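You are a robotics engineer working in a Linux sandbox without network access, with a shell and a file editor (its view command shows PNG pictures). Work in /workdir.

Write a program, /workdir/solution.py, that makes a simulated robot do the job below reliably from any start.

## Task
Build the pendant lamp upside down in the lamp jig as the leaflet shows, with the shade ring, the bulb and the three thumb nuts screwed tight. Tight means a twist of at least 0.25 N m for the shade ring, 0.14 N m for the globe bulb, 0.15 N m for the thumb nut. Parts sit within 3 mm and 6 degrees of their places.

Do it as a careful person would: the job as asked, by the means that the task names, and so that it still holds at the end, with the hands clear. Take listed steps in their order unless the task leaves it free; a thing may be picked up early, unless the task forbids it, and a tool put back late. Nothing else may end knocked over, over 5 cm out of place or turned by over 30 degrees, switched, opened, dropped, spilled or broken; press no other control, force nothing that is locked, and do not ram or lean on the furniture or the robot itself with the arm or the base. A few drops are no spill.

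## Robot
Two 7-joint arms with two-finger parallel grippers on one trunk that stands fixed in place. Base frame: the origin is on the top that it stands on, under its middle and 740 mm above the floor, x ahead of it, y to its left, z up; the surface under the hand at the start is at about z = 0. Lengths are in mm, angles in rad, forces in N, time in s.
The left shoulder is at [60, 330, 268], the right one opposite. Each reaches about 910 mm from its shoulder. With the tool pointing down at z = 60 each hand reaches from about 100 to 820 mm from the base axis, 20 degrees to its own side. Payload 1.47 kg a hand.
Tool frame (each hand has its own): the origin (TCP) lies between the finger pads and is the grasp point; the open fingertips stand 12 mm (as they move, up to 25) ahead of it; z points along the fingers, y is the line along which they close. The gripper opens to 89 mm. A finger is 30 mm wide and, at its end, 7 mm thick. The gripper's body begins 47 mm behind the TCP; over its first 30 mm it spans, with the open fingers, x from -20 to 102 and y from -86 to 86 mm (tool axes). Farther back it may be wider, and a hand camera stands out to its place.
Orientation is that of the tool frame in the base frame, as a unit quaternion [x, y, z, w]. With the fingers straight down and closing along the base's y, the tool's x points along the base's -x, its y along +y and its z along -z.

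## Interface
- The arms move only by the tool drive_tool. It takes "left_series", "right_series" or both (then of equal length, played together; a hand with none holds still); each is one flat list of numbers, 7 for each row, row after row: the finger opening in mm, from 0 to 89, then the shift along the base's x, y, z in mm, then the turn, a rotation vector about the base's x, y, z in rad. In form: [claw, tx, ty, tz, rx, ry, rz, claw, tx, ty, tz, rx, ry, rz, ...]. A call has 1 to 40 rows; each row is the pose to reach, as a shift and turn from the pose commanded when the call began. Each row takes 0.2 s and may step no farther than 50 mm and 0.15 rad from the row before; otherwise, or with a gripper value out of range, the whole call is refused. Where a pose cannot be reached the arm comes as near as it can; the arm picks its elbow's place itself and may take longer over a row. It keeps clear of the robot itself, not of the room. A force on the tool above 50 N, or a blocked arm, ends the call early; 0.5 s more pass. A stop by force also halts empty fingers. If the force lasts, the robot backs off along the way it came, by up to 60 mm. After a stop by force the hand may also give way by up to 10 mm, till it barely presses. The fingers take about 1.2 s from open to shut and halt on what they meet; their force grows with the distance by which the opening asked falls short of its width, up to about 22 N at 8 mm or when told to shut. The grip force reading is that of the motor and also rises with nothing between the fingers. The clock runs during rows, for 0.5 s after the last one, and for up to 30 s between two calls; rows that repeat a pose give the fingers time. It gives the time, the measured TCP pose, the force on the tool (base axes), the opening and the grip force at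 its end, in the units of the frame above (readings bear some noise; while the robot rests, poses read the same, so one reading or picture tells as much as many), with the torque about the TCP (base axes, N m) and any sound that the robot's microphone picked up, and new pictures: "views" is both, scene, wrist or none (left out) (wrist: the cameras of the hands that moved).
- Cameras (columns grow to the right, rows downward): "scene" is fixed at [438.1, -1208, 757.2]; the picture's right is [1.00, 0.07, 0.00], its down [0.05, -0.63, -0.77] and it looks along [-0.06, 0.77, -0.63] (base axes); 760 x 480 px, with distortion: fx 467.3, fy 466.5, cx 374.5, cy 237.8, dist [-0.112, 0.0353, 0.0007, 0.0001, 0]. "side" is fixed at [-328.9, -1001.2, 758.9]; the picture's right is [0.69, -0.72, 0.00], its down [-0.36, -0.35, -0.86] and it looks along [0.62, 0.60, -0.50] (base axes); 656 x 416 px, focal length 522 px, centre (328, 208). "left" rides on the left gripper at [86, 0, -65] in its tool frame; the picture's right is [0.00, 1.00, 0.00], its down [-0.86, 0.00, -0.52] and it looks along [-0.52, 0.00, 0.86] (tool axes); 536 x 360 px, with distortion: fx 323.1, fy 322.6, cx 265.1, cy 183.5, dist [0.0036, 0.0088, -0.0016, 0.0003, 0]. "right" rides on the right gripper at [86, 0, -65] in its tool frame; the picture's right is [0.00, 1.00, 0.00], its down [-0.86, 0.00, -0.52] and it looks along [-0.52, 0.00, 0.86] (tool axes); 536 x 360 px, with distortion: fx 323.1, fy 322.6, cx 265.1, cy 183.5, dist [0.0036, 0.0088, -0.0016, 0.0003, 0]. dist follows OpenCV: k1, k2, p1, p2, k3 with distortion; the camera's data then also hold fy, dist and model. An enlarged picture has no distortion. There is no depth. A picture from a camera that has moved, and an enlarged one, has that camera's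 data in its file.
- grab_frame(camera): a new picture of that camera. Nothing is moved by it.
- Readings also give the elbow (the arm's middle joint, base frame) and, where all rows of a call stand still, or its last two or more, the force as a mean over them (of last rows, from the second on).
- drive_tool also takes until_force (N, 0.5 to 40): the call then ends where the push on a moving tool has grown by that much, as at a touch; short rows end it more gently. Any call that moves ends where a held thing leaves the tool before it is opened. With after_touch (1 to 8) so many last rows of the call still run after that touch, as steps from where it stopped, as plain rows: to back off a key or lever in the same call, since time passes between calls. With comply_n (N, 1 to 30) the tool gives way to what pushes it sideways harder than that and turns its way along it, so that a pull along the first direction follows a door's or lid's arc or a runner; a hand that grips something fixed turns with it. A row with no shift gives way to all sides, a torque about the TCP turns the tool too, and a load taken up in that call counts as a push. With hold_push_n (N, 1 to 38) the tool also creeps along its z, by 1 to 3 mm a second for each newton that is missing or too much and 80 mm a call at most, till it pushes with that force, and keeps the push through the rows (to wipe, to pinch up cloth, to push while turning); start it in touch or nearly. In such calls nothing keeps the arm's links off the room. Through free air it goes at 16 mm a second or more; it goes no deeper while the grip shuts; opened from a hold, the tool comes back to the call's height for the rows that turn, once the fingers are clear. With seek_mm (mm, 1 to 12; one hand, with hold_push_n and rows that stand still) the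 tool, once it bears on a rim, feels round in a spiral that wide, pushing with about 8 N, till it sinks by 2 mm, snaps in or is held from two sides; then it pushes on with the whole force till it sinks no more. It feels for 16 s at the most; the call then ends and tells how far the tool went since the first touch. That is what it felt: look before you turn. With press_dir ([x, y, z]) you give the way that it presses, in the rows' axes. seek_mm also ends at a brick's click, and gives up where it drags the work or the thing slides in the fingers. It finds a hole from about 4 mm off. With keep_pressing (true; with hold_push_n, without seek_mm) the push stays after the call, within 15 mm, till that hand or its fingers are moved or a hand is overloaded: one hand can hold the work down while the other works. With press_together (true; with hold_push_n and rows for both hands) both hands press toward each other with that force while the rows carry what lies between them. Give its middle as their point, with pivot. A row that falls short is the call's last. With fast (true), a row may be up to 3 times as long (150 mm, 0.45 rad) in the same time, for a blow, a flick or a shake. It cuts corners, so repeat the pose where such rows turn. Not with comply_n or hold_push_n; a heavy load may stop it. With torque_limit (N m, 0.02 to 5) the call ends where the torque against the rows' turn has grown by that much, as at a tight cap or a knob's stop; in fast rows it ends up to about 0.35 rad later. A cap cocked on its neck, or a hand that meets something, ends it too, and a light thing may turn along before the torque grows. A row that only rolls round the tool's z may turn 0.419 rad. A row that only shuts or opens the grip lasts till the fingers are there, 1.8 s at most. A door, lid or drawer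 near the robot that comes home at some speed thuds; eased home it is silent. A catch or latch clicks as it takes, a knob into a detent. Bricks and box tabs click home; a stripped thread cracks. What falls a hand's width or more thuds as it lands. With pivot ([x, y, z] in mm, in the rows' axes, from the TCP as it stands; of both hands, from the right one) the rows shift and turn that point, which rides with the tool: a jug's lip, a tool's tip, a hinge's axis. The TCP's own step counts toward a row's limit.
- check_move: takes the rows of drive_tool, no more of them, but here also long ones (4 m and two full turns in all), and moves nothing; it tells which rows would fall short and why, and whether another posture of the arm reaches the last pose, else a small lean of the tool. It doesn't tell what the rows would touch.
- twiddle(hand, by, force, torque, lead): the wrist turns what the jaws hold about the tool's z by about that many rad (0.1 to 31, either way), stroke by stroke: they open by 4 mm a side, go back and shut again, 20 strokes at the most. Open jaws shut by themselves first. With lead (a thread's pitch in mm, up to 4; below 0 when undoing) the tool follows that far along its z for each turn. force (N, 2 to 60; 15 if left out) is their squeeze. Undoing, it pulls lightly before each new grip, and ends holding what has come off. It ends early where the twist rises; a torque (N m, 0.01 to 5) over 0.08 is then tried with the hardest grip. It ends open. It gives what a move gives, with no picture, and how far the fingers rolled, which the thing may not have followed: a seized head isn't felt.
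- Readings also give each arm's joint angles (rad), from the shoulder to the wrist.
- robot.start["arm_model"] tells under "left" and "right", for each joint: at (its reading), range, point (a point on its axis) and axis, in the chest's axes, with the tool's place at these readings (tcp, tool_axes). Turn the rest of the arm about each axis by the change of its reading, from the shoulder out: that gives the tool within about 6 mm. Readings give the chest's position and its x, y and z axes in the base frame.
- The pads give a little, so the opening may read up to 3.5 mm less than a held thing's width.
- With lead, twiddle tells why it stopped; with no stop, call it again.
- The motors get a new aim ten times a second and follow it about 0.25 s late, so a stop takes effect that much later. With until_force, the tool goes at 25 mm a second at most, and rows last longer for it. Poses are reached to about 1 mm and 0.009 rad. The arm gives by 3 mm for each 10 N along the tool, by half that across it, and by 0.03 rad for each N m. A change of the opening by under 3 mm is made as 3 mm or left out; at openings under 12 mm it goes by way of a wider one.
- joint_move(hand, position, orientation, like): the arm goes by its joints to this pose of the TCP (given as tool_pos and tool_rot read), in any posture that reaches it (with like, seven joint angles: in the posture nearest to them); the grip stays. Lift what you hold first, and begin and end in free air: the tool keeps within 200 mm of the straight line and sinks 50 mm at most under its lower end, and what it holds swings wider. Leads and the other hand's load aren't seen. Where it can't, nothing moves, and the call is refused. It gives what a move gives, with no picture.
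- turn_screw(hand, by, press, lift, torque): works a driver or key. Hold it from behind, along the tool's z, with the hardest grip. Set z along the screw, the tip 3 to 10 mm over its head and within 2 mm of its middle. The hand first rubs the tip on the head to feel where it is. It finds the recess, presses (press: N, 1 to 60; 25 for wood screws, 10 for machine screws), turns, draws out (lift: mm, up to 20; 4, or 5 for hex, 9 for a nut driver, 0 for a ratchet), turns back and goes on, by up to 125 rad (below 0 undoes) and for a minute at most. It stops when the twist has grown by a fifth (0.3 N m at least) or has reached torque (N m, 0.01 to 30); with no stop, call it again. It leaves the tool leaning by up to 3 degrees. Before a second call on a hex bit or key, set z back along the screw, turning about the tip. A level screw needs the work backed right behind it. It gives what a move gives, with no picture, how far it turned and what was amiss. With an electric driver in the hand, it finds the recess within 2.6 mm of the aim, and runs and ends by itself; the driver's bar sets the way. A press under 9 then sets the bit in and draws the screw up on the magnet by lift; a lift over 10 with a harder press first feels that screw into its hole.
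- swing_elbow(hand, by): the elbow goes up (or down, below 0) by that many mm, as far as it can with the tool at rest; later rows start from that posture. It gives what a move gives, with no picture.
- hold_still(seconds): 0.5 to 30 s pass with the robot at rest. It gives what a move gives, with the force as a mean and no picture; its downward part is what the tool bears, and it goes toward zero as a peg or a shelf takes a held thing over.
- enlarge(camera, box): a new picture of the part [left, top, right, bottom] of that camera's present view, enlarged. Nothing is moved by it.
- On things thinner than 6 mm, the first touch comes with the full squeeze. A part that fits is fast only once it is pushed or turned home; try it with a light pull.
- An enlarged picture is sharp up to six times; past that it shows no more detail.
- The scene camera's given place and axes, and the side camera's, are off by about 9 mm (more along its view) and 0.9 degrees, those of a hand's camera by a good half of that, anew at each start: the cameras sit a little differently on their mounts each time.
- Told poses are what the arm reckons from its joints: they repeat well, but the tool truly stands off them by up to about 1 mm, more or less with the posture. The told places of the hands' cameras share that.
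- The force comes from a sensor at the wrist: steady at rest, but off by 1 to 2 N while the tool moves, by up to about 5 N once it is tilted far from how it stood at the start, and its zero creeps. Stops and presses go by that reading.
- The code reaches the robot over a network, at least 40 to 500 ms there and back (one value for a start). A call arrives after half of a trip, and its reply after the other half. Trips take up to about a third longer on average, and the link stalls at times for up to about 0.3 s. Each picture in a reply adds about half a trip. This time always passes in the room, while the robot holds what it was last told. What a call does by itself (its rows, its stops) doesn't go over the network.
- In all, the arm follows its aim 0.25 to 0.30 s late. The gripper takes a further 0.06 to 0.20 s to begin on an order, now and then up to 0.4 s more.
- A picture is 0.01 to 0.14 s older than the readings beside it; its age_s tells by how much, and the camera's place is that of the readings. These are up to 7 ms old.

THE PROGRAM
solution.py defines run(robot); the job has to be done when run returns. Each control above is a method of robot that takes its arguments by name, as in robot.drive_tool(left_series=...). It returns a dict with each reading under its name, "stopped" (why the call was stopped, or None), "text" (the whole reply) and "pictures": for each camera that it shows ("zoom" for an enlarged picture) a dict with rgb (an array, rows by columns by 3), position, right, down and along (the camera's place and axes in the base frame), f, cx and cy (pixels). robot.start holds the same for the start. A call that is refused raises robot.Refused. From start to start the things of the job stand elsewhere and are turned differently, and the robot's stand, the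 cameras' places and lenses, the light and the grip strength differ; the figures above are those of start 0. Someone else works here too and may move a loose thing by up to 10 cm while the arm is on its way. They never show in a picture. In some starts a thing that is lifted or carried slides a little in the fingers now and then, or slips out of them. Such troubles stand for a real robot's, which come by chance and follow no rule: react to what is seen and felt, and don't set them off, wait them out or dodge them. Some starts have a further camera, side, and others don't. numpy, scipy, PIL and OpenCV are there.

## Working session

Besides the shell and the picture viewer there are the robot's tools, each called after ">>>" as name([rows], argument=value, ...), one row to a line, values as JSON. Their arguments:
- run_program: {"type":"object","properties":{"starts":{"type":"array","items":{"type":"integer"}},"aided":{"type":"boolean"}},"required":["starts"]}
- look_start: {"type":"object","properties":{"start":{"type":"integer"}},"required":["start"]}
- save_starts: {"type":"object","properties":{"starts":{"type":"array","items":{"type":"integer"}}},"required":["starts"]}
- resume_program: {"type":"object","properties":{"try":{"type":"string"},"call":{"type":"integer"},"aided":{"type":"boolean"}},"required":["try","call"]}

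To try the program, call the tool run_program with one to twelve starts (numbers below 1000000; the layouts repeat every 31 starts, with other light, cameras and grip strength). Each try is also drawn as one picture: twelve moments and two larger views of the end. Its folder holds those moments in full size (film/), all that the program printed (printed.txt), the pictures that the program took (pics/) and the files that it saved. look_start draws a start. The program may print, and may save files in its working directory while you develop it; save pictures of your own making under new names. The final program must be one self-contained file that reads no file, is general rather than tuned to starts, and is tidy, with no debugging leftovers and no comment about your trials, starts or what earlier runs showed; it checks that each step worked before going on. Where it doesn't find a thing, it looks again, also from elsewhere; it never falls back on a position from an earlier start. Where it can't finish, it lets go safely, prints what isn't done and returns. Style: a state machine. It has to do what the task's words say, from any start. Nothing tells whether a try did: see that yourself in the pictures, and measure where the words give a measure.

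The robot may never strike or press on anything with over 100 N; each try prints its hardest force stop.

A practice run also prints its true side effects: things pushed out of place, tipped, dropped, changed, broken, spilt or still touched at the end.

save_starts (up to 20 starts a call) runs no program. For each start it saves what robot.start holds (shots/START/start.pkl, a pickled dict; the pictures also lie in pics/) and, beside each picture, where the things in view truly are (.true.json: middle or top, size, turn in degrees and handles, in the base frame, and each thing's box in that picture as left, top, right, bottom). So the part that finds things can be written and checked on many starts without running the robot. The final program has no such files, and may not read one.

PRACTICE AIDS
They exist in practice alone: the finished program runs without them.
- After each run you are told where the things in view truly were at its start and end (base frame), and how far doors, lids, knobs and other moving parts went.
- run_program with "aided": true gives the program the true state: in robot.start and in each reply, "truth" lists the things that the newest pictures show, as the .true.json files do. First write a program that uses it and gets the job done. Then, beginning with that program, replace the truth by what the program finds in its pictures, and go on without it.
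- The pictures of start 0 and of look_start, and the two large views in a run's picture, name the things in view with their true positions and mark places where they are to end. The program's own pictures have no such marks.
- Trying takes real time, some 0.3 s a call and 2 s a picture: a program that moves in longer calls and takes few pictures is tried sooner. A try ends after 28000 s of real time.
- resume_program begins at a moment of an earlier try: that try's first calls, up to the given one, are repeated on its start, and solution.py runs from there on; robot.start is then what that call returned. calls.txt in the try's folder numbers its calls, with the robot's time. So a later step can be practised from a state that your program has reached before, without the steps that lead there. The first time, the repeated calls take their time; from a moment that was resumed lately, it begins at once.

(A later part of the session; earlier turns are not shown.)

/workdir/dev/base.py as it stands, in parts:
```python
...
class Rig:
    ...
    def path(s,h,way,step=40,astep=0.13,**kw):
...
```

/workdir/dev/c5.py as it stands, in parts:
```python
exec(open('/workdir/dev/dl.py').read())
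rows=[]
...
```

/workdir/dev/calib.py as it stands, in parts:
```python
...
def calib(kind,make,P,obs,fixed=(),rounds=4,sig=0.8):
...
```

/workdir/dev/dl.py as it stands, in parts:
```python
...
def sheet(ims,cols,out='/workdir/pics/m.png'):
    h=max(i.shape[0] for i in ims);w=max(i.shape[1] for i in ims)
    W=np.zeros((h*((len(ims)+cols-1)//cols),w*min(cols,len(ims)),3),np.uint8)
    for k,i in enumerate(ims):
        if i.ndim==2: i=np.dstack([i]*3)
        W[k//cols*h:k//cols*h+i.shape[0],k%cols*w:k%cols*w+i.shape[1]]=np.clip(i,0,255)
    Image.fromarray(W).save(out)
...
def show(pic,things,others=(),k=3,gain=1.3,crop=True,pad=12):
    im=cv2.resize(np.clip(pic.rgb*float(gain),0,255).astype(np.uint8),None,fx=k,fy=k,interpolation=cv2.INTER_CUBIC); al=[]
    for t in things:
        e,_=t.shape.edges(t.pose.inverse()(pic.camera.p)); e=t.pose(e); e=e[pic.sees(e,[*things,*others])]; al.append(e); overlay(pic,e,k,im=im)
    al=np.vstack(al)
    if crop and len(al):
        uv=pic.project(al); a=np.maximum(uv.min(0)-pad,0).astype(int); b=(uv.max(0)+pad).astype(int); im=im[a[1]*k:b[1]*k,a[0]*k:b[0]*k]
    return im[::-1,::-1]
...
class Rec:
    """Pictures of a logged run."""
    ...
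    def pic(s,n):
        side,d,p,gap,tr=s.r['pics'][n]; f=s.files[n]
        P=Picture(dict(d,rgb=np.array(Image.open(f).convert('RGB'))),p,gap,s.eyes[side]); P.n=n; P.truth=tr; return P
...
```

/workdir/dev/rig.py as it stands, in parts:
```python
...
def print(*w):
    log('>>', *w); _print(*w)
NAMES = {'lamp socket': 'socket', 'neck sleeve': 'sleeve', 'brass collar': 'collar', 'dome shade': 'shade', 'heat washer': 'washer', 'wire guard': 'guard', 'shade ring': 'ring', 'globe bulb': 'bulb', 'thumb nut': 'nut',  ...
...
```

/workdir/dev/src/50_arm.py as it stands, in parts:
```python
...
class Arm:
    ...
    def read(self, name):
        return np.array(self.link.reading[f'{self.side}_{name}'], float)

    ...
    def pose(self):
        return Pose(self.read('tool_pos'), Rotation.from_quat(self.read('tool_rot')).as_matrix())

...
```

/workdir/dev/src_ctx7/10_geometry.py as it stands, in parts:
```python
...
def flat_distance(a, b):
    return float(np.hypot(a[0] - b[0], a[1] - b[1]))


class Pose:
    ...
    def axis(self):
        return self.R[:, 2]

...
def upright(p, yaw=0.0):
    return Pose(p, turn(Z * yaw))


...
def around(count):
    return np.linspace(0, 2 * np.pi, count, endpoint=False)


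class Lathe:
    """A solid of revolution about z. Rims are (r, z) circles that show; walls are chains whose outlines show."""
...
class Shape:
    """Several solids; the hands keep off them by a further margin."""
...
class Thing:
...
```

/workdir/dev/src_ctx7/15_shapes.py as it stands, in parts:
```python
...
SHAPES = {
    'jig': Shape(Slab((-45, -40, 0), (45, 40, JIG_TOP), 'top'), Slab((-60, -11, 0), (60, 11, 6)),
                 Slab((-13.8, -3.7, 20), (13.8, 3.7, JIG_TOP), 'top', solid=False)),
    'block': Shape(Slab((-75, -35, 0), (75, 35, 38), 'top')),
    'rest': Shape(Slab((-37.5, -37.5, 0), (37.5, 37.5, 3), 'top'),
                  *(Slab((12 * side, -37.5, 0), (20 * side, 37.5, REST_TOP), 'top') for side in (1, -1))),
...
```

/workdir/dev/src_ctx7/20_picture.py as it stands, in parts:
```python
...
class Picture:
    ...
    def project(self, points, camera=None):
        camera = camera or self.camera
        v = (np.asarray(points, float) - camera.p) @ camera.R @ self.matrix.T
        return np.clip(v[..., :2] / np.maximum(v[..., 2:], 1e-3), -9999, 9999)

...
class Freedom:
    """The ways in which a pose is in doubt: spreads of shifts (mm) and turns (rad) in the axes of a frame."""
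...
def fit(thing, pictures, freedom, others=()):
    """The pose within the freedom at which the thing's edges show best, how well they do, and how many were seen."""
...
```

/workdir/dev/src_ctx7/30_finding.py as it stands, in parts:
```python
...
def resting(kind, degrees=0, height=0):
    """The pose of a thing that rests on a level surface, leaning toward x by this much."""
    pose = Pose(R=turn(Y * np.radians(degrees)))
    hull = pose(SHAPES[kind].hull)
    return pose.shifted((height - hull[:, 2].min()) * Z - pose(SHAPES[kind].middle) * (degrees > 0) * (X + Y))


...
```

View /workdir/runs/035_start7/film.png

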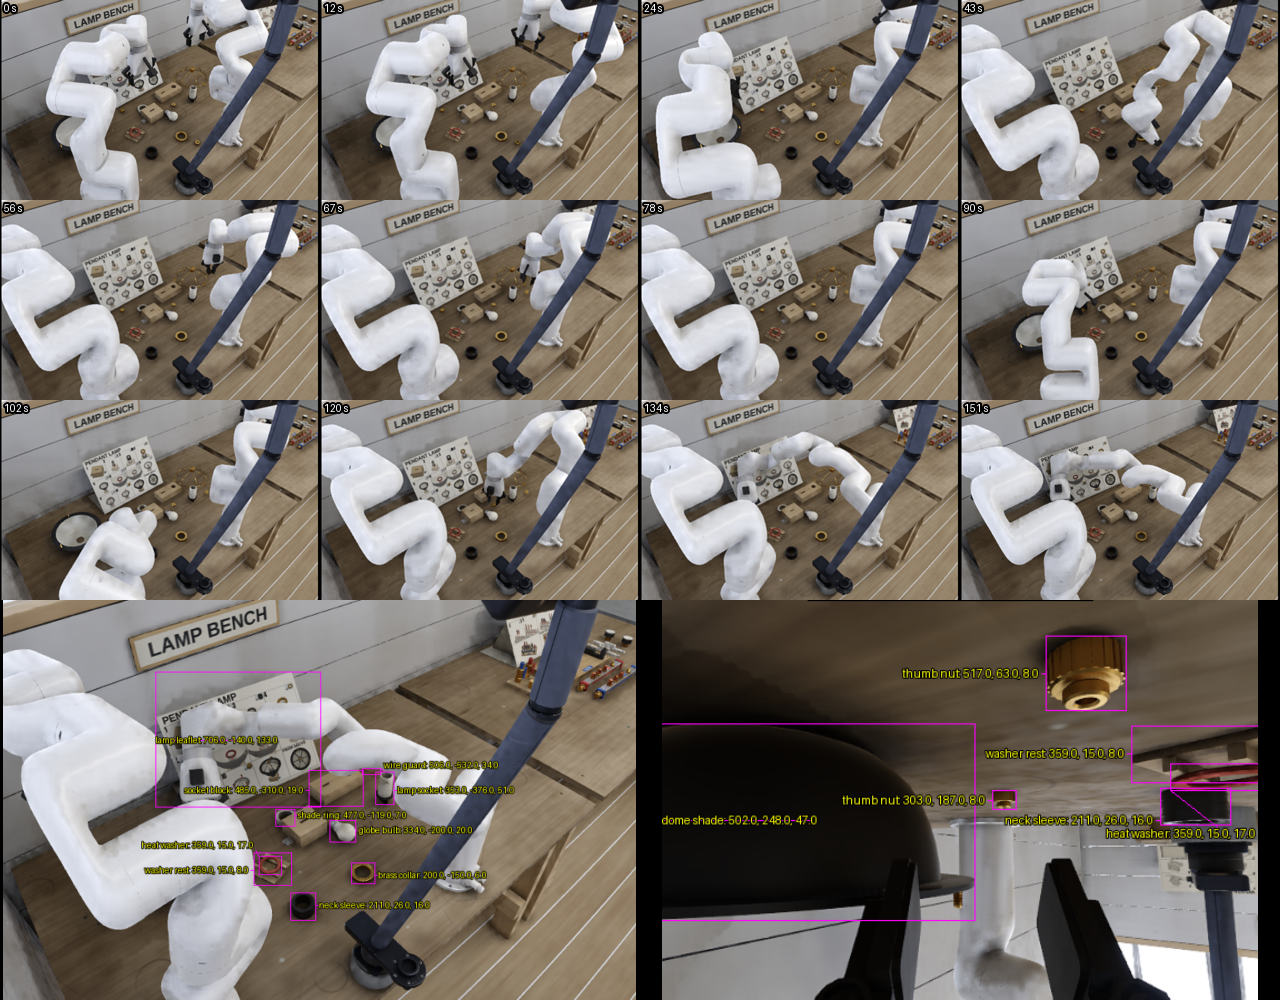

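```bash
cd /workdir/dev; cat > c6.py <<'E'
exec(open('/workdir/dev/dl.py').read())
S=[]
for d in sorted(glob.glob('/workdir/runs/035_*')):
    R=Rec(os.path.basename(d))
    for n in R.r['pics']:
        tr=R.r['pics'][n][4]
        for x in tr:
            if NAMES.get(x['name']) in('nut','sleeve'):
                S.append((os.path.basename(d),n,x))
pickle.dump(S,open('/workdir/dev/drops.pkl','wb'))
ims=[];Rs={}
for run,n,x in S:
    if x['tilt']<20 or NAMES[x['name']]!='nut': continue
    R=Rs.setdefault(run,Rec(run)); tp=R.r['pics'][n][2]
    if tp[2]>120 or flat_distance(tp,x['centre'])>30: continue
    p=R.pic(n); u,v=p.project(x['centre']); im=cv2.getRectSubPix(p.rgb,(50,50),(float(u),float(v)))
    im=cv2.resize(np.clip(im*1.3,0,255).astype(np.uint8),None,fx=4,fy=4,interpolation=cv2.INTER_CUBIC)[::-1,::-1].copy()
    cv2.putText(im,f"{run[9:]}/{n} t{x['tilt']} y{x['yaw']}",(2,12),0,0.4,(0,255,0)); ims.append(im)
print(len(ims), S[0][2]); sheet(ims[:30],6)
E
python3 c6.py
```

```text
28 {'name': 'neck sleeve', 'centre': [492.0, -92.0, 16.0], 'size': [54.0, 54.0, 32.0], 'yaw': -145.0, 'tilt': 0, 'foot_top_z': [0.0, 32.0]}
```

View /workdir/pics/m.png

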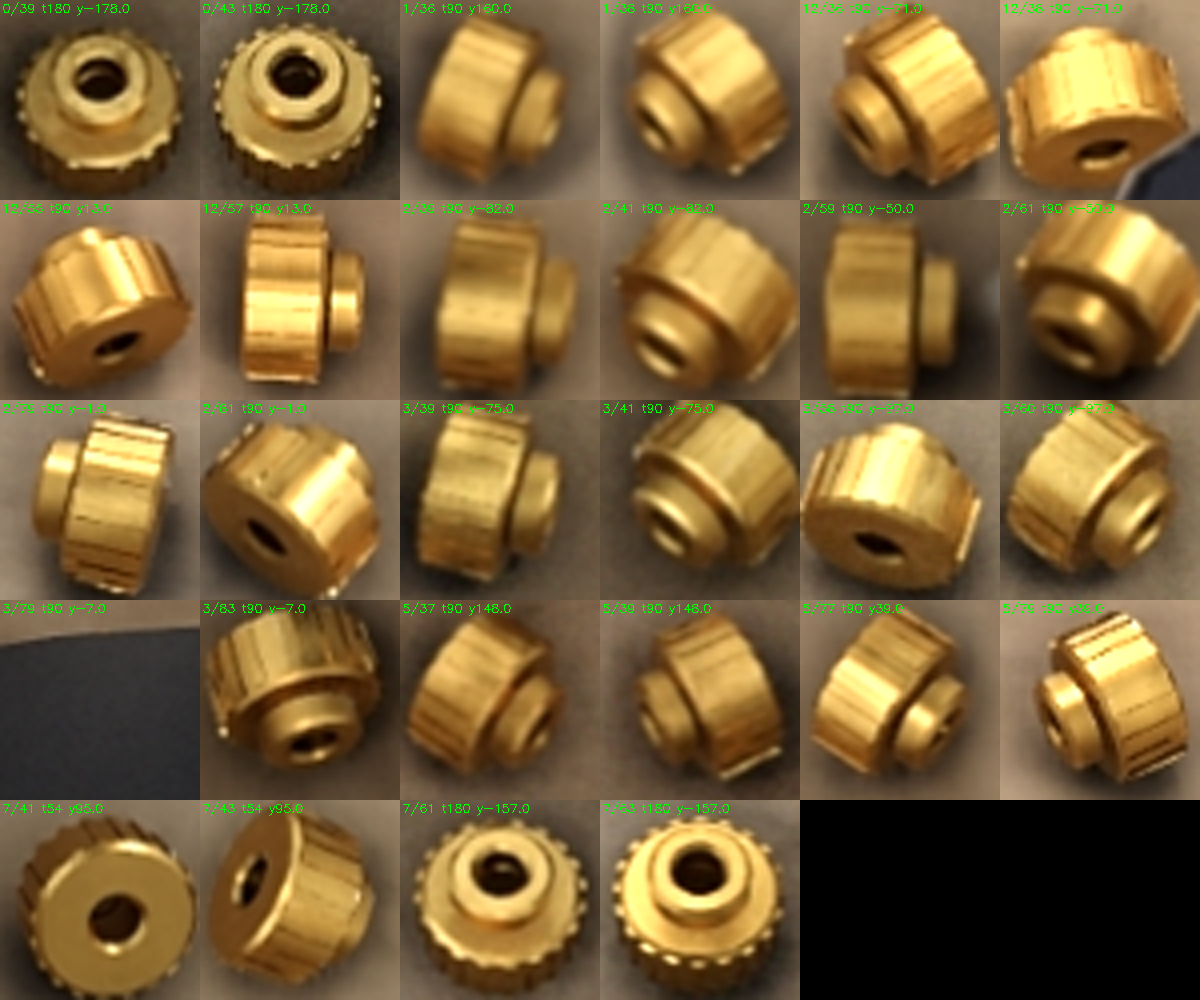

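```bash
cd /workdir/dev; cat > c7.py <<'E'
exec(open('/workdir/dev/calib.py').read())
S=pickle.load(open('/workdir/dev/drops.pkl','rb')); Rs={}; obs=[]
def make(rb=6.5,hb=5.3,R=11.2,rh=3.3,e=0.4):
    return Shape(Lathe([(3,0),(rb,0),(rb,hb),(R,hb),(R,15.2),(10.45,16),(3.8,16),(3,15.2)],[(rh,0),(rb,e),(rb,hb),(R,hb),(11.25,15.2),(10.45,16),(3.8,16),(3,15.2)],[[(R,hb),(R,15.2)],[(rb,e),(rb,hb)]]))
SHAPES['nut']=make(); ims=[]
for run,n,x in S:
    if x['tilt']<20 or NAMES[x['name']]!='nut': continue
    R=Rs.setdefault(run,Rec(run)); tp=R.r['pics'][n][2]
    if tp[2]>120 or flat_distance(tp,x['centre'])>30 or (run[9:],n) in (('3',79),('12',38)): continue
    p=R.pic(n); best=None
    for yaw in around(12 if x['tilt']<170 else 1):
        t=Thing('nut',upright(np.array(x['centre'])*(1,1,0),yaw)*resting('nut',x['tilt'])); pose,q,c=fit(t,[p],Freedom(upright(t.middle),(2,2,1),(0.02,0.02,0.2)))
        if best is None or q>best[0]: best=(q,pose,c)
    t=Thing('nut',best[1]); print(run,n,x['tilt'],round(best[0],2),best[2],(t.pose(8*Z)-x['centre']).round(1),round(np.degrees(np.arctan2(t.pose.axis[1],t.pose.axis[0]))),x['yaw']); obs.append((p,best[1],[],np.array(x['centre']))); ims.append(show(p,[t],k=4,pad=4))
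P,_=calib('nut',make,dict(rb=6.5,hb=5.3,R=11.2,rh=3.3,e=0.4),obs)
sheet(ims[:24],6)
E
python3 c7.py
```

```text
035_start0 39 180 0.63 139 [-0.6 -0.1 -0.6] -13 -178.0
035_start0 43 180 0.67 140 [-0.  -0.4 -0.1] 97 -178.0
035_start1 36 90 0.5 141 [-0.8 -0.1  0.7] 71 160.0
035_start1 38 90 0.5 138 [ 0.5 -2.2  2.8] 67 160.0
035_start12 36 90 0.51 138 [-1.   0.3 -0.8] -161 -71.0
035_start12 55 90 0.59 158 [0.5 0.2 0.3] 103 13.0
035_start12 57 90 0.6 148 [ 0.2 -0.3  1.8] 103 13.0
035_start2 39 90 0.5 135 [-1.8  0.5  0.9] 8 -82.0
035_start2 41 90 0.52 141 [-2.6 -0.8  1.3] 8 -82.0
035_start2 59 90 0.58 135 [ 1.1 -2.4  1.3] -138 -50.0
035_start2 61 90 0.51 140 [1.  1.7 3. ] -137 -50.0
035_start2 79 90 0.55 138 [ 0.6 -0.1  0.2] 89 -1.0
035_start2 81 90 0.56 158 [ 0.1 -0.1 -0.3] 89 -1.0
035_start3 39 90 0.59 136 [0.6 0.8 1.8] 17 -75.0
035_start3 41 90 0.54 141 [-0.2 -1.   3.1] 14 -75.0
035_start3 58 90 0.57 155 [ 0.4 -0.5  0.4] -9 -97.0
035_start3 60 90 0.54 138 [-1.2  0.7  2.7] -6 -97.0
035_start3 83 90 0.55 138 [-0.1 -0.8  2. ] 83 -7.0
035_start5 37 90 0.51 138 [ 0.2  0.7 -0.3] 57 148.0
035_start5 39 90 0.52 142 [ 1.1 -1.8  2. ] 56 148.0
035_start5 77 90 0.5 142 [ 0.  -0.4  0.2] 133 39.0
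035_start5 79 90 0.54 142 [2.4 0.6 1.9] 124 39.0
035_start7 41 54 0.6 141 [-0.5 -0.  -0. ] 126 95.0
035_start7 43 54 0.62 155 [ 0.1  0.5 -0.8] 129 95.0
035_start7 61 180 0.66 140 [ 0.3  0.3 -1.1] 64 -157.0
035_start7 63 180 0.6 140 [ 0.4 -0.1  0.7] 137 -157.0
{'rb': '6.40±0.03', 'hb': '5.16±0.04', 'R': '11.03±0.03', 'rh': '3.26±0.05', 'e': '0.15±0.04'}
err mean [-0.02 -0.03 -0.02] sd [0.6  0.41 0.42] res 0.46269230769230774 26
```

```bash
cd /workdir && wc -l dev/src/*.py && ls dev runs
```

```text
   267 dev/src/10_geometry.py
    60 dev/src/15_shapes.py
   153 dev/src/20_picture.py
    62 dev/src/25_mount.py
   160 dev/src/30_finding.py
   115 dev/src/40_chain.py
    72 dev/src/45_bench.py
   379 dev/src/50_arm.py
   245 dev/src/60_plans.py
   115 dev/src/70_scout.py
   373 dev/src/90_job.py
  2001 total
dev:
ba.py
base.py
c1.py
c2.py
c3.py
c4.py
c5.py
c6.py
c7.py
cal007.pkl
cal_tubes.py
calib.py
dl.py
drops.pkl
dry.py
dryall.sh
e1.py
e10.py
e11.py
e12.py
e13.py
e14.py
e2.py
e3.py
e4.py
e5.py
e6.py
e7.py
e8.py
e9.py
ed.py
ev1.py
ev2.py
ev3.py
ev4.py
fake.py
few.py
fing.py
fing2.py
g1.py
g2.py
jm1.py
jm2.py
jm3.py
jm4.py
jm5.py
kin0.py
lg.sh
mk.sh
rig.py
rig_old.py
rj.py
smoke.py
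src
src_ctx6
src_ctx7
t1.py
t2.py
t3.py
t4.py
t5.py
t6.py
t7.py
t8.py
t9.py
t_kin.py
v1.py
v2.py
v3.py
v4.py
var.py
x.py

runs:
003_start0
004_start10
005_start0
006_start0
006_start4
006_start9
007_start0
007_start1
007_start12
007_start2
007_start3
007_start7
008_start0
009_start0
010_start0
011_start0
012_start0
013_start0
014_start0
015_start0
016_start0
017_start0
018_start0
019_start0
020_start0
021_start0
022_start0
022_start2
022_start3
022_start7
023_start0
024_start0
025_start0
026_start0
027_start0
027_start1
027_start10
027_start12
027_start13
027_start15
027_start16
027_start2
027_start3
027_start4
027_start7
027_start9
028_start0
028_start10
028_start2
028_start9
029_start0
029_start10
029_start17
029_start2
029_start9
030_start0
030_start10
030_start13
030_start15
030_start17
030_start19
030_start2
030_start26
030_start4
030_start5
030_start8
030_start9
031_start0
031_start1
031_start10
031_start12
031_start15
031_start17
031_start19
031_start2
031_start3
031_start5
031_start7
031_start8
032_start0
032_start1
032_start10
032_start12
032_start13
032_start15
032_start2
032_start3
032_start5
032_start7
033_start0
033_start17
033_start2
033_start5
034_start1
034_start11
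034_start12
034_start14
034_start16
034_start23
034_start24
034_start25
034_start3
034_start30
034_start6
034_start7
035_start0
035_start1
035_start12
035_start2
035_start3
035_start5
035_start7
035_start8
```

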